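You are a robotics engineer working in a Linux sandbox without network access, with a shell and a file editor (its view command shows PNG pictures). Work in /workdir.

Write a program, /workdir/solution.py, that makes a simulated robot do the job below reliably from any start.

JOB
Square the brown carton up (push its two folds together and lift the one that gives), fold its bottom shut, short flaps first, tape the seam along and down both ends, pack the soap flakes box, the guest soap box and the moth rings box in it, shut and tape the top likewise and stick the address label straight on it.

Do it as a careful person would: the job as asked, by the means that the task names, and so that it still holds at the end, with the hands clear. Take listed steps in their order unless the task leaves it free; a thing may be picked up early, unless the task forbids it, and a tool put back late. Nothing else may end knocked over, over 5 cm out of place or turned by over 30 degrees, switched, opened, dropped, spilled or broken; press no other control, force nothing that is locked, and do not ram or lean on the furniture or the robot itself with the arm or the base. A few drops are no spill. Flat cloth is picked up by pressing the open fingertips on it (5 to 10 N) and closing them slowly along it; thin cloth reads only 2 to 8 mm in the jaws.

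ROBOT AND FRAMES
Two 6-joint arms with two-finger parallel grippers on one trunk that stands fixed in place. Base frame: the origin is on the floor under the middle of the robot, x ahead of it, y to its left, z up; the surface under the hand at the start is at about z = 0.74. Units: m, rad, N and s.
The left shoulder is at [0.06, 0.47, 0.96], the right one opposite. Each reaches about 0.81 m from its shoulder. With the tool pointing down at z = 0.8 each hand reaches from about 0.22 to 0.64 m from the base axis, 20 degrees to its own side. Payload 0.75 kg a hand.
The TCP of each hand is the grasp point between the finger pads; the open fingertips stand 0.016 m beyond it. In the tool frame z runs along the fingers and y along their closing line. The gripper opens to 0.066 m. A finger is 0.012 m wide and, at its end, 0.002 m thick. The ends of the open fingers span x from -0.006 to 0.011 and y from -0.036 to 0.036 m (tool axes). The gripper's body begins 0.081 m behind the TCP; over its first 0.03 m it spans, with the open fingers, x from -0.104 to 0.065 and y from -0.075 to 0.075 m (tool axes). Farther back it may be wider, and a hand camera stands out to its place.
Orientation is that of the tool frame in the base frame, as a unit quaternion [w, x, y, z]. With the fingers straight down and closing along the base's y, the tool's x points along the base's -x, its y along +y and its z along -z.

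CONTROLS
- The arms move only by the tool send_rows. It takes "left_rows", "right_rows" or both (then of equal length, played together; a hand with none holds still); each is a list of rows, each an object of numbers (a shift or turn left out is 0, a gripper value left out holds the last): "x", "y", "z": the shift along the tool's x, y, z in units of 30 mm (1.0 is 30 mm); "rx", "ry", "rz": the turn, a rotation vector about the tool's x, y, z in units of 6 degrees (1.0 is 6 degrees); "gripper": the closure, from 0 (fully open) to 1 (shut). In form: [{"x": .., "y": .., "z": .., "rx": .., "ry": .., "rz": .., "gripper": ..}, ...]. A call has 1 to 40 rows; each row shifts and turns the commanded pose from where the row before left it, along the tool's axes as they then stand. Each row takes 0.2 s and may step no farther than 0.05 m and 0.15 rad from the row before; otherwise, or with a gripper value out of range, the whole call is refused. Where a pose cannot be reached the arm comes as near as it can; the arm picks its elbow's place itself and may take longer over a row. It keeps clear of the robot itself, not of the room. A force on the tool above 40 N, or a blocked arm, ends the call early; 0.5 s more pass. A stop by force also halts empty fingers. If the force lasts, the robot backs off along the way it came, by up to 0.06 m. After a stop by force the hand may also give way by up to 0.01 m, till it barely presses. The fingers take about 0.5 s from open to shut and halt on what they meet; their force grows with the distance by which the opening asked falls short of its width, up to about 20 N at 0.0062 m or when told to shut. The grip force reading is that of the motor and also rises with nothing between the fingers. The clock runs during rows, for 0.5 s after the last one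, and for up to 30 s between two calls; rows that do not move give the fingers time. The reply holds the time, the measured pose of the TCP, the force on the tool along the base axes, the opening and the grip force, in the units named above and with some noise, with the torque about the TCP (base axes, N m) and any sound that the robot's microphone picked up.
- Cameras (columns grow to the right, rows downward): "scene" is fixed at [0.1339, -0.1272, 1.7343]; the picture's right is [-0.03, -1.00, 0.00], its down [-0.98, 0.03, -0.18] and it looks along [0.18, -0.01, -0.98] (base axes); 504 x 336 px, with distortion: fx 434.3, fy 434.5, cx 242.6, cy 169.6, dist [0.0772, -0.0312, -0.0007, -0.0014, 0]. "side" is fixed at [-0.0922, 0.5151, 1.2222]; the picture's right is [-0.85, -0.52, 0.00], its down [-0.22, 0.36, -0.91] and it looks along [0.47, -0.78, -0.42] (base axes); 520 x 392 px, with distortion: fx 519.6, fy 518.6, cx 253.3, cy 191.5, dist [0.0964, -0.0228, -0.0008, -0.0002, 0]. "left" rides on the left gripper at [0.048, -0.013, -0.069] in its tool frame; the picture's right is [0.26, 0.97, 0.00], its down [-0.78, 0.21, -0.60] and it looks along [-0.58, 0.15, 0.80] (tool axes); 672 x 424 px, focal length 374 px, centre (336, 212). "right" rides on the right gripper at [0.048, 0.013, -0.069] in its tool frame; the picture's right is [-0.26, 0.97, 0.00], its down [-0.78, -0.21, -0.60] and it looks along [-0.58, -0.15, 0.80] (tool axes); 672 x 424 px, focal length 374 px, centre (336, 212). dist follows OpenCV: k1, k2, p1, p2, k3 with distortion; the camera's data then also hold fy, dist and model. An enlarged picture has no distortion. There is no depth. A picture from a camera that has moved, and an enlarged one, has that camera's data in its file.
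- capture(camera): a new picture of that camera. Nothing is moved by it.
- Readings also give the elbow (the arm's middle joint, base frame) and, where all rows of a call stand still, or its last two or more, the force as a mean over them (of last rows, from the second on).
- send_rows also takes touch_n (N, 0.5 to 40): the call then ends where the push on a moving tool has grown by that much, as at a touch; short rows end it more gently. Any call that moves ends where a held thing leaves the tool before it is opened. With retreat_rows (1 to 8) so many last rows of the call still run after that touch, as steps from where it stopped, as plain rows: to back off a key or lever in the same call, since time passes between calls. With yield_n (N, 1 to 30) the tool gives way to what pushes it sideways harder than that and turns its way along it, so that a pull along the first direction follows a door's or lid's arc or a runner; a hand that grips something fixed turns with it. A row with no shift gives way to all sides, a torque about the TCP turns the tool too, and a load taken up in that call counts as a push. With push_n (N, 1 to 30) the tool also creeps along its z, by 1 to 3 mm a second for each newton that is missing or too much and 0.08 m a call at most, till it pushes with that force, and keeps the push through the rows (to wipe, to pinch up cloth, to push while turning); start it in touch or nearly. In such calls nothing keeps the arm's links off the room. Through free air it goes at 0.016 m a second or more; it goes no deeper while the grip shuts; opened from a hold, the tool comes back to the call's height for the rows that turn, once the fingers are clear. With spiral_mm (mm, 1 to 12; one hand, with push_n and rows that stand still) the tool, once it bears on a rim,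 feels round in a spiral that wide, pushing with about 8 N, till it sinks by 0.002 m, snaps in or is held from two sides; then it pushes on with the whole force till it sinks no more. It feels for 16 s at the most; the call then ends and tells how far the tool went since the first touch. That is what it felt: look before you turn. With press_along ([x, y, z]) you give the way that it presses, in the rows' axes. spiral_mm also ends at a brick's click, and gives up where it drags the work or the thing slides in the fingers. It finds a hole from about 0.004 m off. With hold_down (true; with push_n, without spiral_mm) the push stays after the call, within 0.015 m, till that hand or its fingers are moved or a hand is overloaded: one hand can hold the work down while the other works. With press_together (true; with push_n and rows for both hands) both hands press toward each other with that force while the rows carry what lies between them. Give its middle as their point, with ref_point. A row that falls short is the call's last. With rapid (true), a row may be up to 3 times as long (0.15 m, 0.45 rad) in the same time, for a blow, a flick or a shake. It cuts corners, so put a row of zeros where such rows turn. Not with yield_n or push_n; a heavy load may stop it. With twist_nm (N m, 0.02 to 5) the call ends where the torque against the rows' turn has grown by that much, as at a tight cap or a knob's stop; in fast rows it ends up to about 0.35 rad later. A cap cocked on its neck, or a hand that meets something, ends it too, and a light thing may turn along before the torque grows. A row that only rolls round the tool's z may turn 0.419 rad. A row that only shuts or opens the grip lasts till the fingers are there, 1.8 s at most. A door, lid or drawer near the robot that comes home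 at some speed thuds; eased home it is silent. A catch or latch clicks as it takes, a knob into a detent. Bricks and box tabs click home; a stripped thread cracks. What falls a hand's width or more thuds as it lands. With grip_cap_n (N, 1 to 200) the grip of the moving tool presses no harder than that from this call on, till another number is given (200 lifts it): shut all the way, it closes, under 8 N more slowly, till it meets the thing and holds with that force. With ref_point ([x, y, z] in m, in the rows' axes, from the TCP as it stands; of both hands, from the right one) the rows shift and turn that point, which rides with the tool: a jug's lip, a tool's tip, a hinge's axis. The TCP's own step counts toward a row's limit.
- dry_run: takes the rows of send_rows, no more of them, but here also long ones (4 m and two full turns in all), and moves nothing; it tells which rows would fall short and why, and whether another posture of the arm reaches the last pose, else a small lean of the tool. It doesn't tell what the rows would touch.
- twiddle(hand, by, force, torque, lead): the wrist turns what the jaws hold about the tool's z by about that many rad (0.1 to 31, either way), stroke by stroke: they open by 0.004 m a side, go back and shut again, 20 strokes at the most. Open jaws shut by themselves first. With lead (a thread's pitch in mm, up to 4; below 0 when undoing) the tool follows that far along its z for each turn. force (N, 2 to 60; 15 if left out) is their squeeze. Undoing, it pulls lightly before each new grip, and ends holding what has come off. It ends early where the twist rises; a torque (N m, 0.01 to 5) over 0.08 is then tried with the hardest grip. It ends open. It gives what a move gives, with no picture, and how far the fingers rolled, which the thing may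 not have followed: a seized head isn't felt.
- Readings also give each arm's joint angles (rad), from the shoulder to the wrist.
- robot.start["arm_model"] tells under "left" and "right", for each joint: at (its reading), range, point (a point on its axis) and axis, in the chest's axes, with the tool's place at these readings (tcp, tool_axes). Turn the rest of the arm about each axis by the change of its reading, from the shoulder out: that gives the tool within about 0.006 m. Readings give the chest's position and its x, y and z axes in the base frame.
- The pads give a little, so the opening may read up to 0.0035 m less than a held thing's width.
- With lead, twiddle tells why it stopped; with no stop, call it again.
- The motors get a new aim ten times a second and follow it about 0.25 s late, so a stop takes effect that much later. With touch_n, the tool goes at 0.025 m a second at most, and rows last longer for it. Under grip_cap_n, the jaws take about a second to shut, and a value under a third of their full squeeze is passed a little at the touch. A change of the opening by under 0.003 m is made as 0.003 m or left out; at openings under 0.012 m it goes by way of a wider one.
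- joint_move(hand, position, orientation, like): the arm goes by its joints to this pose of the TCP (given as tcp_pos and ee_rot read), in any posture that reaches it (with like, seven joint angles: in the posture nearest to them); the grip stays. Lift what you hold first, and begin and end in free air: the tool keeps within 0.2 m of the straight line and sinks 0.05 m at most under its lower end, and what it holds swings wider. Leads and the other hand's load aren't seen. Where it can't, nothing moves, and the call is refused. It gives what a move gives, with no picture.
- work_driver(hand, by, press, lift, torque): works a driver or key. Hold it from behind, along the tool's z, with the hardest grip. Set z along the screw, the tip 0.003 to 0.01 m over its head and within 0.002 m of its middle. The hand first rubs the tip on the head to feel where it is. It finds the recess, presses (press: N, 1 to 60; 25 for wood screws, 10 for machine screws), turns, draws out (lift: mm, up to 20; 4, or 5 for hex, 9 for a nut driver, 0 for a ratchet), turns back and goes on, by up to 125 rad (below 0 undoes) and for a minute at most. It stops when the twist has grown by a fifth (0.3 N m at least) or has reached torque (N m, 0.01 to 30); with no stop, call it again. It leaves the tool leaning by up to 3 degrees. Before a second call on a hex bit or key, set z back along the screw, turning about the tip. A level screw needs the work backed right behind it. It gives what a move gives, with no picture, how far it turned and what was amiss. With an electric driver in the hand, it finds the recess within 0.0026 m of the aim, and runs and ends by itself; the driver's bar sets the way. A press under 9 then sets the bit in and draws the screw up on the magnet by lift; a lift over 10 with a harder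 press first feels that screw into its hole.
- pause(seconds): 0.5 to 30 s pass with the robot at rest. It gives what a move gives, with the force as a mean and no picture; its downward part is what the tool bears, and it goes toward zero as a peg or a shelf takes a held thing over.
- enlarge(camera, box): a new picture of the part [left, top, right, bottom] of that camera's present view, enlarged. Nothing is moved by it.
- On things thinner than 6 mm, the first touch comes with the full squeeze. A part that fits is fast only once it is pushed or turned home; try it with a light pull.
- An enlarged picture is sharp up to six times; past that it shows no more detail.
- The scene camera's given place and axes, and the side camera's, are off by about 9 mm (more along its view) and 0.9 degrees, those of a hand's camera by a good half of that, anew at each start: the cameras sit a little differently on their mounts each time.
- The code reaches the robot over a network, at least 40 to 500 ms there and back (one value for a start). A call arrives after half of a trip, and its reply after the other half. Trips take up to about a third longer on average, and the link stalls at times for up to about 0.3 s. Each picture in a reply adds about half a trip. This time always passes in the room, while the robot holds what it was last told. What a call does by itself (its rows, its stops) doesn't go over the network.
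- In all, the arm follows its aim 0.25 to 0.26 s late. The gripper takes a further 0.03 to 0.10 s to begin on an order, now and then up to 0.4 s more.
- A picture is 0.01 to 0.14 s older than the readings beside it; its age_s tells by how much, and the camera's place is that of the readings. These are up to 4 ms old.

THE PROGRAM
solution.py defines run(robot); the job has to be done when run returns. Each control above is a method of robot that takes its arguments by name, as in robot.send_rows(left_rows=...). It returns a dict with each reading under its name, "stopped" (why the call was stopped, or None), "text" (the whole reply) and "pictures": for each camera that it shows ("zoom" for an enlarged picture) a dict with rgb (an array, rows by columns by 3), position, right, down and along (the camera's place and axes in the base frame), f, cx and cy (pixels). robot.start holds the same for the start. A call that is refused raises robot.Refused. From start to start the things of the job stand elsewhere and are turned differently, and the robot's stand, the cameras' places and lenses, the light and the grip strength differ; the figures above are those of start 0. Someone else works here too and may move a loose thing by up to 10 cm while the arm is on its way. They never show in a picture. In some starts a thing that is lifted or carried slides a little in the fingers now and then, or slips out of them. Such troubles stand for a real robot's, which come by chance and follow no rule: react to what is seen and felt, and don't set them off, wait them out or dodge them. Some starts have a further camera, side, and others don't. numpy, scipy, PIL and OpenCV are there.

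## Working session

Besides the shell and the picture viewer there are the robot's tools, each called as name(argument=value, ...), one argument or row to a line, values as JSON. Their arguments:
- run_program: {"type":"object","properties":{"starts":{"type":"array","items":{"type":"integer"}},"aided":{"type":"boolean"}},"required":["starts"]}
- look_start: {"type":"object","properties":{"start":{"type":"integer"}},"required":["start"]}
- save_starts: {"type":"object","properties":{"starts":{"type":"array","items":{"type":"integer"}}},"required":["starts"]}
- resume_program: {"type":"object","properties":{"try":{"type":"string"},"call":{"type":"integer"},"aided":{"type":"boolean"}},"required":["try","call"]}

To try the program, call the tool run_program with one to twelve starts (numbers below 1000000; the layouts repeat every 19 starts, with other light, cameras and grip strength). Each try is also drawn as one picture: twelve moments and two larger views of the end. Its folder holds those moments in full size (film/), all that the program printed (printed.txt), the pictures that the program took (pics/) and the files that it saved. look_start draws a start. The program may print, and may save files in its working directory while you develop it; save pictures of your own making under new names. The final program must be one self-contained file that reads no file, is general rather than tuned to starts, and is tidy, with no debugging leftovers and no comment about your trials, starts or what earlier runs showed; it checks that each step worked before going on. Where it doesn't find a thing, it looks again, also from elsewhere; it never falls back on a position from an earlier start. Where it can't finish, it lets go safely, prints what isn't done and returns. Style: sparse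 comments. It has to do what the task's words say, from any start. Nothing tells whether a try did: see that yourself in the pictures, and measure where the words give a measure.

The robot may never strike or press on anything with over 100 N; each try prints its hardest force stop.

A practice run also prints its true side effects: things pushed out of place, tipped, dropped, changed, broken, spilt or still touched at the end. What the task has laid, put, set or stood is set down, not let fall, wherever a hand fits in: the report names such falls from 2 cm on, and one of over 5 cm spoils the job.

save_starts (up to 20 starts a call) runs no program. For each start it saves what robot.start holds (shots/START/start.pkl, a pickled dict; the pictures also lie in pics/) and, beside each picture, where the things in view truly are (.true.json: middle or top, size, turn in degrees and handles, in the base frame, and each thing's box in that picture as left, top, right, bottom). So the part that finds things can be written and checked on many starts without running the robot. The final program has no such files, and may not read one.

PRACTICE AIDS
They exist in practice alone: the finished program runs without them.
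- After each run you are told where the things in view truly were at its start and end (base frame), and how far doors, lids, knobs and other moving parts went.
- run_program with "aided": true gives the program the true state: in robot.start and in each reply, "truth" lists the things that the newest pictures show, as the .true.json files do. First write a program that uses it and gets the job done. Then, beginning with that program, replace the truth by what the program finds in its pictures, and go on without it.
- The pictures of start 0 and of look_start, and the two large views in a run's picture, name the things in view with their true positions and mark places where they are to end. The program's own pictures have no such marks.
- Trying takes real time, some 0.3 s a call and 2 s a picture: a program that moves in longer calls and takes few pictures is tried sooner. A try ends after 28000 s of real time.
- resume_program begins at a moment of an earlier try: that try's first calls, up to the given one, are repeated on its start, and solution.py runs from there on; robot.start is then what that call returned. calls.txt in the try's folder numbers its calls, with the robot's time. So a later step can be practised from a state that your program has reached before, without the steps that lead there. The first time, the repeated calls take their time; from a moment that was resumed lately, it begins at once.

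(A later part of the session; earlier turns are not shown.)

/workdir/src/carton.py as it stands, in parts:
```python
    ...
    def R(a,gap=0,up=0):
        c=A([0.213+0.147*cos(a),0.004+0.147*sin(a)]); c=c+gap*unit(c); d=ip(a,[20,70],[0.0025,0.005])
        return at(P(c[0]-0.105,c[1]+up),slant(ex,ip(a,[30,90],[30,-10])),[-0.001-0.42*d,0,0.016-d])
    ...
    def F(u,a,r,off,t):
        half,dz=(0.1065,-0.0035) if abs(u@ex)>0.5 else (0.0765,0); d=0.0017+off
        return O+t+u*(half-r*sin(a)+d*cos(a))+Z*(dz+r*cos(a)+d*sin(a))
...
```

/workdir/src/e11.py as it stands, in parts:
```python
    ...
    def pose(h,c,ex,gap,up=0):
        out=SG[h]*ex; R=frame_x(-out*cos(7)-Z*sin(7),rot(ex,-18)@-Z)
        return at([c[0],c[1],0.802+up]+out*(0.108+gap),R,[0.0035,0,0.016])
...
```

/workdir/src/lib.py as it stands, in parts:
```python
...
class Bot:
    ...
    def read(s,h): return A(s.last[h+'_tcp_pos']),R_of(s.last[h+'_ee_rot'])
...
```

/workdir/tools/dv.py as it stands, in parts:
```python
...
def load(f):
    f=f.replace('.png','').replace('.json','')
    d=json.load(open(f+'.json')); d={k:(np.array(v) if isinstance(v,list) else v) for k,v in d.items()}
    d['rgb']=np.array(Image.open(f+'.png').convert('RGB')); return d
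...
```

```bash
cd /workdir && sed -n '/^def run/,$p' runs/007_start6/solution.py | cut -c1-260; cat tools/dv.py | head -30; ls runs/007_start6 runs/007_start6/pics
```

```text
def run(robot):
    b=Bot(robot)
    O,Q=cframe(b)
    rng=np.random.default_rng(1)
    log=[]
    park={'left':np.array([0.3,0.45,1.1]),'right':np.array([0.3,-0.5,1.1])}
    b.move(left=(park['left'],DOWN),right=(park['right'],DOWN))
    sc=b.cap('scene'); log.append(('scene',None,sc))
    for box in ([0,0,252,168],[252,0,504,168],[0,168,252,336],[252,168,504,336],[126,84,378,252]):
        log.append(('scene',None,b.zoom('scene',box)))
    for h in ('right','left'):
        n=0
        while n<16:
            at=O+[rng.uniform(0.02,0.2),rng.uniform(-0.1,0.2),0.03]
            eye=np.array([rng.uniform(0.15,0.42),rng.uniform(-0.25,0.15)+(0.25 if h=='left' else -0.05),rng.uniform(1.0,1.2)])
            a=rng.uniform(-3.14,3.14)
            p,R=look(h,eye,at,(np.cos(a),np.sin(a),0)); q=ik(h,p,R)
            if q is None or np.any(q<LO+0.1) or np.any(q>HI-0.1) or abs(q[3])>2 or q[4]<0.3: continue
            pts=[p+R@[x,y,z] for x in(-0.11,0.07) for y in (-0.08,0.08) for z in (-0.08,-0.16)]+[p+R@[0,0,0.02]]
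            if any(P[2]<0.9 or P[0]>O[0]+0.1+(P[2]-0.8)*0.4 for P in pts): continue
            try: jm(b,h,p,R,q)
            except robot.Refused as e: print(e); continue
            b.note(robot.pause(seconds=0.5))
            log.append((h,{k:v for k,v in b.last.items() if k not in('pictures','truth')},b.cap(h))); n+=1
        jm(b,h,park[h],DOWN)
    pickle.dump((log,b.truth),open('cal.pkl','wb'))
import json,numpy as np,cv2,sys
from PIL import Image
exec(open('/workdir/src/base0.py').read())
def load(f):
    f=f.replace('.png','').replace('.json','')
    d=json.load(open(f+'.json')); d={k:(np.array(v) if isinstance(v,list) else v) for k,v in d.items()}
    d['rgb']=np.array(Image.open(f+'.png').convert('RGB')); return d
def rect(pic,O,ex,ey,xr,yr,res):
    xs=np.arange(xr[0],xr[1],res); ys=np.arange(yr[1],yr[0],-res)
    X,Y=np.meshgrid(xs,ys); P=np.array(O)+X[...,None]*np.array(ex)+Y[...,None]*np.array(ey)
    uv=proj(pic,P.reshape(-1,3)).reshape(*X.shape,2).astype(np.float32)
    return cv2.remap(pic['rgb'],uv[...,0],uv[...,1],cv2.INTER_CUBIC)
def grid(im,xr,yr,res,step=0.02):
    im=im.copy()
    for x in np.arange(np.ceil(xr[0]/step)*step,xr[1],step):
        u=int(round((x-xr[0])/res)); im[::4,min(u,im.shape[1]-1)]=(0,255,255); cv2.putText(im,f'{x*1000:.0f}',(u+2,12),0,0.4,(255,255,0))
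    for y in np.arange(np.ceil(yr[0]/step)*step,yr[1],step):
        v=int(round((yr[1]-y)/res)); im[min(v,im.shape[0]-1),::4]=(0,255,255); cv2.putText(im,f'{y*1000:.0f}',(2,v-2),0,0.4,(255,255,0))
    return im
def save(im,f): Image.fromarray(im).save(f)
runs/007_start6:
ba.pkl
cal.pkl
calls.txt
film
film.png
pics
printed.txt
solution.py

runs/007_start6/pics:
000_left.json
000_left.png
000_right.json
000_right.png
000_scene.json
000_scene.png
000_side.json
000_side.png
002_scene.json
002_scene.png
003_zoom.json
003_zoom.png
004_zoom.json
004_zoom.png
005_zoom.json
005_zoom.png
006_zoom.json
006_zoom.png
007_zoom.json
007_zoom.png
010_right.json
010_right.png
014_right.json
014_right.png
018_right.json
018_right.png
021_right.json
021_right.png
025_right.json
025_right.png
029_right.json
029_right.png
032_right.json
032_right.png
036_right.json
036_right.png
039_right.json
039_right.png
043_right.json
043_right.png
046_right.json
046_right.png
050_right.json
050_right.png
053_right.json
053_right.png
057_right.json
057_right.png
060_right.json
060_right.png
064_right.json
064_right.png
069_left.json
069_left.png
072_left.json
072_left.png
076_left.json
076_left.png
080_left.json
080_left.png
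083_left.json
083_left.png
087_left.json
087_left.png
090_left.json
090_left.png
094_left.json
094_left.png
097_left.json
097_left.png
101_left.json
101_left.png
105_left.json
105_left.png
108_left.json
108_left.png
112_left.json
112_left.png
115_left.json
115_left.png
119_left.json
119_left.png
122_left.json
122_left.png
```

```bash
cd /workdir && python3 - <<'E'
import pickle,numpy as np
np.set_printoptions(precision=3,suppress=True,linewidth=200)
for s in range(19):
    S=pickle.load(open(f'shots/{s}/start.pkl','rb')); P=S['pictures']; c=P['scene']
    m=S['arm_model']
    print(s,c['position'],c['along'],round(c['f']),'side' in P and P['side']['position'],np.array(S['left_tcp_pos']),np.array(S['right_tcp_pos']),S['chest position'])
print(S['arm_model']['left']); print({k:(v if k!='rgb' else v.shape) for k,v in P['left'].items()})
for s in (0,5,9):
    S=pickle.load(open(f'shots/{s}/start.pkl','rb'))
    from scipy.spatial.transform import Rotation as Ro
    for h in('left','right'):
        q=S[h+'_ee_rot']; R=Ro.from_quat([*q[1:],q[0]]).as_matrix(); p=S['pictures'][h]
        print(h,R.T@(p['position']-np.array(S[h+'_tcp_pos']))*1000,R.T@p['along']*100,R.T@p['right']*100,p['f'],p['cx'],p['cy'])
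E
```

```text
0 [ 0.134 -0.127  1.734] [ 0.181 -0.005 -0.983] 434 [-0.092  0.515  1.222] [0.349 0.057 0.984] [ 0.345 -0.301  1.032] [-0.0, -0.0001, 0.9599]
1 [ 0.474 -0.077  1.762] [-0.03  -0.037 -0.999] 382 [ 0.222 -0.901  1.119] [0.33  0.13  1.038] [ 0.365 -0.202  0.99 ] [0.0002, 0.0001, 0.96]
2 [0.091 0.123 1.728] [ 0.285 -0.238 -0.928] 395 [ 0.151 -0.877  1.133] [0.375 0.185 0.984] [ 0.364 -0.205  0.994] [-0.0, 0.0001, 0.9601]
3 [ 0.108 -0.053  1.732] [ 0.177  0.067 -0.982] 386 [ 0.565 -0.741  1.176] [0.395 0.311 1.038] [ 0.351 -0.047  0.96 ] [-0.0002, -0.0001, 0.9601]
4 [ 0.01  -0.086  2.07 ] [ 0.256  0.009 -0.967] 448 [ 0.152 -0.853  1.151] [0.399 0.197 0.995] [ 0.322 -0.146  1.017] [-0.0001, 0.0002, 0.9599]
5 [ 0.066 -0.181  2.049] [ 0.186  0.084 -0.979] 448 [-0.208  0.498  1.234] [0.322 0.149 1.011] [ 0.327 -0.135  1.052] [-0.0, 0.0001, 0.9602]
6 [0.136 0.023 1.74 ] [ 0.251 -0.037 -0.967] 410 [ 0.14  -1.171  1.145] [0.32  0.15  1.053] [ 0.345 -0.077  0.989] [0.0, 0.0001, 0.9601]
7 [ 0.087 -0.004  1.692] [ 0.329 -0.163 -0.93 ] 448 [ 0.032 -0.94   1.114] [0.353 0.026 0.959] [ 0.318 -0.314  1.04 ] [-0.0001, -0.0, 0.96]
8 [-0.145 -0.243  2.018] [ 0.401  0.086 -0.912] 448 [-0.22   0.423  1.256] [0.349 0.063 1.019] [ 0.303 -0.185  1.092] [0.0, 0.0, 0.96]
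9 [0.456 0.021 1.733] [-0.113 -0.143 -0.983] 391 [ 0.215 -0.856  1.199] [0.272 0.1   1.08 ] [ 0.36  -0.213  1.064] [0.0, -0.0, 0.96]
10 [ 0.161 -0.048  1.729] [ 0.248 -0.032 -0.968] 448 [0.061 0.64  1.203] [0.27  0.107 1.072] [ 0.377 -0.18   0.987] [0.0, -0.0001, 0.9599]
11 [0.195 0.108 1.698] [ 0.284 -0.065 -0.957] 429 [0.344 0.781 1.253] [0.327 0.261 1.073] [ 0.348 -0.064  0.998] [-0.0001, 0.0, 0.9599]
12 [ 0.228 -0.168  1.765] [ 0.262  0.071 -0.962] 448 [ 0.03  -1.198  1.278] [0.327 0.135 1.027] [ 0.266 -0.114  1.075] [-0.0001, 0.0001, 0.96]
13 [ 0.1   -0.1    1.706] [ 0.341 -0.13  -0.931] 448 [-0.162  0.387  1.111] [0.353 0.022 0.959] [ 0.291 -0.348  1.026] [-0.0001, -0.0, 0.9601]
14 [0.08  0.005 1.726] [ 0.354 -0.016 -0.935] 418 [ 0.124 -0.826  1.104] [0.351 0.228 1.039] [ 0.333 -0.12   1.   ] [-0.0001, 0.0001, 0.9599]
15 [0.438 0.047 1.738] [ 0.026 -0.13  -0.991] 365 [ 0.145 -0.815  1.09 ] [0.307 0.178 1.078] [ 0.335 -0.113  1.016] [0.0, -0.0001, 0.96]
16 [-0.007 -0.47   2.042] [ 0.308  0.217 -0.926] 448 [ 0.067 -0.868  1.266] [0.341 0.095 1.016] [ 0.394 -0.24   1.041] [-0.0001, 0.0, 0.9601]
17 [0.066 0.068 1.733] [ 0.304 -0.072 -0.95 ] 448 [ 0.629 -0.773  1.176] [0.429 0.252 1.003] [ 0.324 -0.143  1.022] [0.0, -0.0, 0.9599]
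18 [ 0.716 -0.175  1.686] [-0.311  0.163 -0.936] 393 [-0.021 -1.095  1.135] [0.355 0.222 1.065] [ 0.344 -0.083  1.025] [0.0001, 0.0, 0.9601]
{'at': [0.69918, 0.09634, 0.00017, 1.43431, -0.0014, 1.62455, 0.69778], 'range': [[-3.05433, 3.05433], [-1.81514, 1.22173], [0.0, 0.0], [0.03491, 3.10669], [-3.05433, 3.05433], [-1.8326, 2.19911], [-3.05433, 3.05433]], 'point': [[0.06, 0.47, -0.0481], [0.06, 0.47, 0.0], [0.06, 0.47, 0.0], [0.1275, 0.4133, 0.2929], [0.2804, 0.2847, 0.3009], [0.3569, 0.2204, 0.3049], [0.3559, 0.2214, 0.2002]], 'axis': [[0.0, 0.0, -1.0], [0.6436, 0.7654, 0.0], [0.0, 0.0, 0.0], [0.6436, 0.7654, 0.0], [-0.7648, 0.643, -0.0402], [0.6435, 0.7654, 0.0014], [0.0094, -0.0097, 0.9999]], 'slides': [False, False, False, False, False, False, False], 'tcp': [0.3551, 0.2223, 0.1052], 'tool_axes': [[-1.0, 0.0004, 0.0086], [0.0005, 1.0, 0.0097], [-0.0086, 0.0097, -0.9999]]}
{'position': array([0.309, 0.209, 1.134]), 'right': array([-0.256,  0.967,  0.011]), 'down': array([0.781, 0.2  , 0.592]), 'along': array([ 0.57 ,  0.16 , -0.806]), 'f': 373.5, 'cx': 336.0, 'cy': 212.0, 'age_s': 0.119, 'rgb': (424, 672, 3)}
left [ 47.087 -12.568 -68.774] [-57.482  15.138  80.423] [25.577 96.666  0.093] 373.5 336.0 212.0
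right [ 48.915  12.392 -67.386] [-57.613 -15.292  80.294] [-25.686  96.651  -0.015] 373.5 336.0 212.0
left [ 47.225 -12.306 -68.65 ] [-57.662  15.18   80.286] [25.627 96.663  0.141] 373.5 336.0 212.0
right [ 48.483  11.753 -67.806] [-57.422 -15.47   80.393] [-25.737  96.634   0.223] 373.5 336.0 212.0
left [ 47.886 -12.31  -68.44 ] [-57.76   15.423  80.162] [25.727 96.635 -0.05 ] 373.5 336.0 212.0
right [ 46.862  12.176 -68.394] [-57.82  -15.229  80.156] [-25.539  96.681  -0.052] 373.5 336.0 212.0
```

```bash
mkdir -p /workdir/p && cd /workdir/p && cat > a_geometry.py <<'E'
"""Squares up a flat carton, tapes its bottom, packs three boxes, tapes its top and labels it."""
import copy
import itertools
import math

import cv2
import numpy as np
from scipy.spatial.transform import Rotation

X, Y, Z = np.eye(3)
TABLE = 0.74


class Trouble(Exception):
    """A step that did not work out."""


# ---------------------------------------------------------------- geometry
# Angles are in degrees, except for joints and rotation vectors. A pose is (position, axes).

def vec(*values):
    return np.array(values, float)


def sin(deg):
    return math.sin(math.radians(deg))


def cos(deg):
    return math.cos(math.radians(deg))


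def norm(v):
    return np.linalg.norm(v, axis=-1)


def unit(v):
    return np.asarray(v, float) / norm(v)[..., None]


def heading(v):
    return math.degrees(math.atan2(v[1], v[0]))


def wrap(deg, period=360):
    return (deg + period / 2) % period - period / 2


def sweep(first, last, step):
    return np.linspace(first, last, 1 + max(1, math.ceil(abs(last - first) / step)))


def turned(vector):
    return cv2.Rodrigues(np.asarray(vector, float))[0]


def turn_of(R):
    return cv2.Rodrigues(R)[0][:, 0]


def rot(axis, deg):
    return turned(unit(axis) * math.radians(deg))


def frame(z, y):
    z = unit(z)
    y = unit(y - z * (y @ z))
    return np.column_stack([np.cross(y, z), y, z])


def frame_x(z, x):
    return frame(z, np.cross(z, x))


def moved(pose, shift):
    return pose[0] + shift, pose[1]


def blend(a, b, shares):
    turn = turn_of(a[1].T @ b[1])
    return [(a[0] + (b[0] - a[0]) * s, a[1] @ turned(turn * s)) for s in shares]


def steps_between(a, b, step, turn=0.12):
    return max(1, math.ceil(max(norm(a[0] - b[0]) / step, norm(turn_of(a[1].T @ b[1])) / turn) - 1e-6))


def fill(paths, step, turn=0.12):
    """Subdivides equally long pose lists together."""
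    out = {key: [path[0]] for key, path in paths.items()}
    for i in range(1, max(map(len, paths.values()))):
        n = max(steps_between(path[i - 1], path[i], step, turn) for path in paths.values())
        for key, path in paths.items():
            out[key] += blend(path[i - 1], path[i], np.arange(1, n + 1) / n)
    return out


# A solid is a 5 x 3 array: centre, three axes, half sizes. Sets of them are stacked.

def solid(centre, half, axes=np.eye(3)):
    return np.vstack([centre, axes.T, half])[None].astype(float)


def block(low, high):
    return solid(np.add(low, high) / 2, np.abs(np.subtract(high, low)) / 2)


def joined(sets):
    return np.concatenate([np.zeros((0, 5, 3)), *sets])


def placed(solids, position, axes):
    out = np.empty(np.shape(axes)[:-2] + solids.shape)
    out[..., :4, :] = solids[:, :4] @ np.swapaxes(axes, -1, -2)[..., None, :, :]
    out[..., 0, :] += np.asarray(position)[..., None, :]
    out[..., 4, :] = solids[:, 4]
    return out


def seen_from(solids, position, axes):
    return placed(solids, -position @ axes, axes.T)


CORNERS = np.array(list(itertools.product((-1., 1.), repeat=3)))


def corners(solids):
    return solids[..., None, 0, :] + (CORNERS * solids[..., None, 4, :]) @ solids[..., 1:4, :]


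def separation(a, b):
    """Gap between paired solids along their best separating axis."""
    R = a[:, 1:4] @ b[:, 1:4].transpose(0, 2, 1)
    t = np.einsum('nij,nj->ni', a[:, 1:4], b[:, 0] - a[:, 0])
    A, ha, hb = np.abs(R), a[:, 4], b[:, 4]
    faces_a = np.abs(t) - ha - np.einsum('nij,nj->ni', A, hb)
    faces_b = np.abs(np.einsum('ni,nij->nj', t, R)) - hb - np.einsum('ni,nij->nj', ha, A)
    u, v = [1, 2, 0], [2, 0, 1]
    edges = (np.abs(t[:, v, None] * R[:, u] - t[:, u, None] * R[:, v])
             - ha[:, u, None] * A[:, v] - ha[:, v, None] * A[:, u]
             - hb[:, None, u] * A[:, :, v] - hb[:, None, v] * A[:, :, u])
    length = np.sqrt(np.maximum(1 - R * R, 1e-9))
    edges = np.where(length > 0.02, edges / length, -1)
    return np.maximum(np.maximum(faces_a, faces_b).max(1), edges.max((1, 2)))


def gaps(moving, others, horizon=0.06):
    """Gaps (moments x moving x others), exact up to the horizon."""
    others = np.broadcast_to(others, moving.shape[:1] + others.shape[-3:])
    n, k = others.shape[:2]
    local = moving[:, :, 0] @ others[:, :, 1:4].reshape(n, 3 * k, 3).transpose(0, 2, 1)
    origin = np.einsum('nkij,nkj->nki', others[:, :, 1:4], others[:, :, 0])
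    beyond = np.abs(local.reshape(n, moving.shape[1], k, 3) - origin[:, None]) - others[:, None, :, 4]
    out = norm(np.maximum(beyond, 0)) - norm(moving[:, :, 4])[..., None]
    n, m, k = np.nonzero(out < horizon)
    out[n, m, k] = np.maximum(out[n, m, k], separation(moving[n, m], others[n, k]))
    return np.minimum(out, horizon)


def hidden(points, eye, solids, depth=0.004):
    """Which points lie more than depth behind the face of a solid, seen from the eye."""
    start = np.einsum('kij,kj->ki', solids[:, 1:4], eye - solids[:, 0])
    ray = ((points - eye) @ solids[:, 1:4].reshape(-1, 3).T).reshape(len(points), len(solids), 3) + 1e-12
    a, b = (-solids[:, 4] - start) / ray, (solids[:, 4] - start) / ray
    enter, leave = np.minimum(a, b).max(2), np.maximum(a, b).min(2)
    return ((enter < leave) & (enter > 0) & (enter < 1 - depth / norm(points - eye)[:, None])).any(1)


E
cat > b_kinematics.py <<'E'
# ---------------------------------------------------------------- the robot's shape and kinematics

HANDS = ('left', 'right')
SIDE = {'left': -1, 'right': 1}
OTHER = {'left': 'right', 'right': 'left'}
SHOULDER = {'left': vec(0.06, 0.47, 0.96), 'right': vec(0.06, -0.47, 0.96)}
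LOW = vec(-3.054, -1.815, 0.24, -3.054, -1.8326, -3.054)
HIGH = vec(3.054, 1.2217, 3.1067, 3.054, 2.199, 3.054)
LEVER = vec(0.6, 0.6, 0.45, 0.2, 0.22, 0.11)
OPEN = 0.066
DOWN = np.diag([-1., 1., -1.])
PLATFORM = block((-0.4, -0.7, 0.6), (0.175, 0.7, 0.832))
UPPER_ARM = joined([block((-0.025, -0.05, 0.06), (0.025, 0.05, 0.31)), block((0, -0.055, 0.27), (0.09, 0.055, 0.33))])
FOREARM = joined([block((-0.028, -0.05, -0.02), (0.028, 0.05, 0.2)), block((-0.03, -0.04, 0.2), (0.03, 0.04, 0.32))])
FINGER_CUTS = (0, 0.007, 0.016, 0.028, 0.043, 0.06, 0.091)
ARM_PARTS, BODY_PARTS, FINGER_PARTS = 4, 5, 2 * (len(FINGER_CUTS) - 1)


def spin(axis, angle):
    R = np.zeros(np.shape(angle) + (3, 3))
    i, j = (axis + 1) % 3, (axis + 2) % 3
    R[..., axis, axis] = 1
    R[..., i, i] = R[..., j, j] = np.cos(angle)
    R[..., j, i] = np.sin(angle)
    R[..., i, j] = -R[..., j, i]
    return R


def links(hand, q):
    upper = spin(2, SIDE[hand] * q[..., 0]) @ spin(1, q[..., 1])
    elbow = SHOULDER[hand] + upper @ vec(0.06, 0, 0.3)
    fore = upper @ spin(1, q[..., 2])
    tool = fore @ spin(2, SIDE[hand] * q[..., 3]) @ spin(1, q[..., 4]) @ spin(2, SIDE[hand] * q[..., 5])
    return (SHOULDER[hand], upper), (elbow, fore), (elbow + 0.3 * fore[..., 2] + 0.2 * tool[..., 2], tool)


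def forward(hand, q):
    return links(hand, q)[2]


def jacobian(hand, q):
    p, R = forward(hand, q + 1e-4 * np.eye(7, 6, -1))
    dR = R[1:] @ R[0].T
    return np.vstack([(p[1:] - p[0]).T, dR[:, 2, 1], dR[:, 0, 2], dR[:, 1, 0]]) / 1e-4


def postures(hand, poses):
    """The continuous joint paths through a dense list of poses; none if one is out of reach."""
    p, R = (np.array(part) for part in zip(*poses))
    wrist = p - 0.2 * R[:, :, 2] - SHOULDER[hand]
    far, upper, kink = norm(wrist), math.hypot(0.06, 0.3), math.atan2(0.06, 0.3)
    if far.max() > upper + 0.3 - 1e-4 or far.min() < 0.05:
        return []
    waist = np.arctan2(wrist[:, 1], wrist[:, 0])
    lift = (np.arctan2(norm(wrist[:, :2]), wrist[:, 2]) - kink
            - np.arccos((upper ** 2 + far ** 2 - 0.09) / (2 * upper * far)))
    bend = np.pi + kink - np.arccos((upper ** 2 + 0.09 - far ** 2) / (0.6 * upper))
    M = np.swapaxes(spin(2, waist) @ spin(1, lift + bend), 1, 2) @ R
    g, out = SIDE[hand], []
    for flip in (1, -1):
        q = np.column_stack([g * waist, lift, bend, g * np.arctan2(flip * M[:, 1, 2], flip * M[:, 0, 2]),
                             flip * np.arccos(np.clip(M[:, 2, 2], -1, 1)),
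                             g * np.arctan2(flip * M[:, 2, 1], -flip * M[:, 2, 0])])
        out.append(np.unwrap(q, axis=0))
    return out


def nearest_posture(hand, poses, like):
    paths = [q + 2 * np.pi * np.round((like - q[0]) / (2 * np.pi)) for q in postures(hand, poses)]
    return min(paths, key=lambda q: np.abs(q[0] - like).sum(), default=None)


def joint_room(q):
    """Least distance of read joint angles from their limits and from the wrist's singularity."""
    return min((q - LOW).min(), (HIGH - q).min(), np.abs(q[..., 4]).min() - 0.1)


def hand_shape(hand, width):
    y = SIDE[hand] * 0.013
    parts = [block((-0.033, -0.035, -0.225), (0.03, 0.035, -0.1)),
             block((-0.033, -0.075, -0.1), (0.027, 0.075, -0.075)),
             block((0.035, y - 0.011, -0.088), (0.057, y + 0.011, -0.068)),
             block((-0.104, -0.022, -0.125), (-0.055, 0.022, -0.085)),
             block((-0.055, -0.02, -0.125), (-0.03, 0.02, -0.1))]
    for near, far in zip(FINGER_CUTS, FINGER_CUTS[1:]):
        d = min(0.064, 0.3 * near + 0.7 * far)
        parts += [block((-0.001 - 0.42 * d, s * (width / 2 + 0.087 * near), 0.016 - far),
                        (0.008 + 0.31 * d, s * (width / 2 + 0.002 + 0.42 * d), 0.016 - near)) for s in (-1, 1)]
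    return joined(parts)


def arm_shape(hand, q, tool_shape):
    upper, fore, tool = links(hand, q)
    return np.concatenate([placed(UPPER_ARM, *upper), placed(FOREARM, *fore), placed(tool_shape, *tool)], axis=-3)


def tip_at(point, axes, y=0.0, x=0.0035, depth=0.0):
    """The tool pose that puts a place at the fingers' ends on a point."""
    return point - axes @ vec(x, y, 0.016 - depth), axes


E
cd /workdir && python3 - <<'E'
import pickle,numpy as np
exec(open('p/a_geometry.py').read()+open('p/b_kinematics.py').read())
np.set_printoptions(precision=3,suppress=True,linewidth=200)
log,truth=pickle.load(open('runs/007_start6/cal.pkl','rb'))
for h,rd,p in log[6:14]:
    q=rd[h+'_ee_rot']; R=Rotation.from_quat([*q[1:],q[0]]).as_matrix(); P=np.array(rd[h+'_tcp_pos'])
    q0=np.delete(rd[h+'_joint angles'],2)
    print(R.T@(p['position']-P)*1000,R.T@p['along']*100,(nearest_posture(h,[(P,R)],q0)[0]-q0)*1000,q, P,p['position']*1000)
for n in('carton leaflet','red tape gun','label feeder'): print(truth.get(n))
E
```

```text
[ 46.953  13.56  -68.22 ] [-57.546 -15.325  80.343] [-0.559 -1.798  1.634  1.282 -1.736 -2.538] [-0.173, 0.826, -0.06, 0.533] [ 0.342 -0.246  1.082] [ 301.2 -287.  1143.3]
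[ 47.747  13.963 -67.6  ] [-57.622 -15.369  80.269] [ 0.612 -2.417  1.099  1.783 -1.362 -1.448] [-0.179, 0.784, -0.414, 0.426] [ 0.281 -0.079  0.966] [ 232.8 -120.9 1021.1]
[ 46.534  11.358 -68.369] [-57.728 -15.201  80.224] [-0.306 -1.319  0.637 -0.409  0.232  0.957] [-0.204, 0.015, 0.946, 0.253] [ 0.368 -0.162  1.01 ] [ 352.7 -188.9 1087.5]
[ 46.818  11.093 -69.175] [-57.654 -15.243  80.266] [-0.881 -0.986  1.455  1.077 -0.683  0.305] [-0.01, 0.046, 0.88, 0.473] [ 0.347 -0.142  0.969] [ 299.6 -189.8 1019.5]
[ 46.705  12.334 -67.979] [-57.771 -15.235  80.196] [ 0.038  1.418 -3.437  0.026  1.965  0.614] [-0.035, 0.239, 0.97, 0.037] [ 0.352 -0.016  1.041] [ 320.2   10.6 1113. ]
[ 45.912  12.051 -69.487] [-57.696 -15.223  80.247] [-1.656 -1.846  1.521 -1.761 -0.075  1.01 ] [-0.237, 0.254, 0.791, 0.503] [ 0.298 -0.223  1.056] [ 278.8 -275.2 1119.6]
[ 46.064  12.601 -68.207] [-57.616 -15.148  80.31 ] [-0.959 -1.937  0.371 -1.957  1.921  2.801] [-0.058, 0.6, 0.696, 0.391] [ 0.404 -0.093  1.014] [ 375.8  -99.1 1092.1]
[ 46.477  11.21  -68.97 ] [-57.773 -15.181  80.191] [ 0.545 -1.641 -0.64  -1.119  0.811  0.502] [-0.1, 0.142, 0.868, 0.465] [ 0.352 -0.245  1.064] [ 315.2 -290.1 1124.4]
{'name': 'carton leaflet', 'centre': [0.684, -0.146, 0.873], 'size': [0.42, 0.193, 0.265], 'yaw': -88.0, 'tilt': 0, 'foot_top_z': [0.74, 1.005]}
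{'name': 'red tape gun', 'centre': [0.376, -0.464, 0.769], 'size': [0.307, 0.125, 0.058], 'yaw': 2.0, 'tilt': 0, 'foot_top_z': [0.74, 0.798], 'handles': [[0.284, -0.485, 0.769]]}
{'name': 'label feeder', 'centre': [0.538, 0.167, 0.777], 'size': [0.12, 0.118, 0.075], 'yaw': -86.0, 'tilt': 0, 'foot_top_z': [0.74, 0.815]}
```

```bash
cd /workdir && python3 - <<'E'
import pickle,numpy as np
exec(open('p/a_geometry.py').read()+open('p/b_kinematics.py').read())
np.set_printoptions(precision=3,suppress=True,linewidth=200)
for run in('007_start6','007_start15'):
  log,truth=pickle.load(open(f'runs/{run}/cal.pkl','rb'))
  for H in HANDS:
    D=[];E=[];F=[]
    for h,rd,p in log[6:]:
        if h!=H: continue
        q=rd[h+'_ee_rot']; R=Rotation.from_quat([*q[1:],q[0]]).as_matrix(); P=np.array(rd[h+'_tcp_pos'])
        q0=np.delete(rd[h+'_joint angles'],2); P2,R2=forward(h,q0)
        D.append([*R.T@(p['position']-P)*1000,*R.T@p['along']*1000,*R.T@p['right']*1000]); E.append([*R2.T@(p['position']-P2)*1000,*R2.T@p['along']*1000,*R2.T@p['right']*1000]); F.append([*(P-P2)*1000,*R.T@(P-P2)*1000])
    print(H,'pose ',np.mean(D,0),np.std(D,0)); print(H,'joint',np.mean(E,0),np.std(E,0)); print('diff',np.mean(F,0),np.std(F,0))
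print(rd['left_tcp_pos'],rd['left_ee_rot'],rd['left_joint angles'],list(p['position']),list(p['along']))
E
```

```text
left pose  [  47.878  -12.512  -69.386 -576.84   152.579  802.483  255.82   966.731    0.09 ] [0.517 0.7   0.375 0.932 0.801 0.719 0.678 0.177 0.755]
left joint [  47.987  -12.569  -69.653 -577.424  153.208  801.943  256.614  966.52     0.13 ] [0.837 0.91  0.38  0.921 1.119 0.633 0.945 0.243 1.094]
diff [-0.318  0.316  0.107  0.058 -0.004 -0.312] [0.391 0.311 0.43  0.501 0.421 0.344]
right pose  [  47.043   12.547  -68.062 -576.669 -152.973  802.489 -256.046  966.67     0.268] [0.673 0.866 0.644 0.922 0.833 0.665 0.472 0.137 0.993]
right joint [  47.184   12.732  -68.486 -577.335 -153.402  801.928 -256.627  966.516    0.125] [0.77  1.005 0.628 0.736 1.051 0.56  0.967 0.283 0.846]
diff [-0.286 -0.278  0.271  0.084  0.149 -0.47 ] [0.254 0.248 0.323 0.258 0.26  0.282]
left pose  [  47.64   -12.394  -69.422 -576.31   153.013  802.761  256.569  966.526   -0.033] [0.406 0.713 0.351 1.163 1.39  0.766 1.108 0.276 1.435]
left joint [  48.043  -12.472  -69.604 -576.61   153.599  802.433  257.156  966.37    -0.189] [0.591 0.985 0.473 1.391 1.677 0.89  1.145 0.29  1.622]
diff [-0.44   0.386 -0.003  0.377 -0.028 -0.209] [0.257 0.245 0.301 0.348 0.398 0.305]
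right pose  [  47.255   12.403  -68.209 -576.838 -152.414  802.516 -256.615  966.497   -0.882] [0.906 1.343 0.723 0.953 1.296 0.643 0.928 0.24  1.35 ]
right joint [  47.442   12.516  -68.667 -577.603 -153.089  801.837 -257.45   966.275   -0.957] [1.113 1.524 0.759 0.999 0.942 0.74  1.049 0.277 0.835]
diff [-0.377 -0.272  0.26   0.121  0.057 -0.513] [0.238 0.275 0.371 0.364 0.25  0.277]
[0.3081, 0.2897, 1.0087] [-0.116, 0.022, 0.836, -0.536] [0.007, -0.042, 0.0, 2.231, 1.108, 1.511, -0.468] [np.float64(0.2779), np.float64(0.3548), np.float64(1.0551)] [np.float64(0.3723), np.float64(-0.7435), np.float64(-0.5554)]
```

```bash
cd /workdir && python3 - <<'E'
import pickle,numpy as np
exec(open('p/a_geometry.py').read()+open('p/b_kinematics.py').read())
np.set_printoptions(precision=3,suppress=True,linewidth=200)
for run in('007_start6','007_start15'):
  log,truth=pickle.load(open(f'runs/{run}/cal.pkl','rb'))
  for H in HANDS:
    A=[];B=[];DQ=[]
    for h,rd,p in log[6:]:
        if h!=H: continue
        q=rd[h+'_ee_rot']; R=Rotation.from_quat([*q[1:],q[0]]).as_matrix(); P=np.array(rd[h+'_tcp_pos'])
        A.append(np.hstack([R,np.eye(3)])); B.append(p['position']-P)
        u,_,v=np.linalg.svd(np.column_stack([p['right'],p['down'],p['along']])); C=u@v
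        s=SIDE[h]; M=frame(vec(-0.5768,-s*0.1528,0.8025),vec(-0.7757,-s*0.2055,-0.5967)); Rc=C@M.T; Pc=p['position']-Rc@vec(0.0475,s*0.0125,-0.069)
        q0=np.delete(rd[h+'_joint angles'],2); DQ.append(nearest_posture(h,[(Pc,Rc)],q0)[0]-q0)
    A=np.vstack(A);B=np.concatenate(B); x=np.linalg.lstsq(A,B,rcond=None)[0]; print(H,x*1000,(A@x-B).reshape(-1,3).std(0)*1000, np.mean(DQ,0)*1000,np.std(DQ,0)*1000)
E
```

```text
left [ 47.853 -12.7   -69.464  -0.393   0.534  -0.651] [0.204 0.143 0.114] [-0.109 -4.797  5.151 -1.236  0.701  1.121] [2.53  0.856 1.293 1.808 2.389 2.263]
right [ 47.819  12.632 -69.362   0.832  -0.568  -1.683] [0.142 0.15  0.171] [-2.294 -1.391  5.816 -0.848 -3.653  0.578] [1.429 1.894 2.555 2.775 2.574 4.85 ]
left [ 47.719 -12.629 -69.47    0.063   0.626  -0.622] [0.149 0.168 0.163] [-2.031 -3.414  3.927  0.74   1.415 -1.41 ] [2.017 1.725 1.292 4.022 1.916 3.276]
right [ 47.915  12.604 -69.561   0.463  -1.092  -1.99 ] [0.114 0.17  0.207] [-2.178 -4.694 10.99   2.146 -4.616  0.29 ] [2.126 3.447 6.181 2.349 4.255 5.32 ]
```

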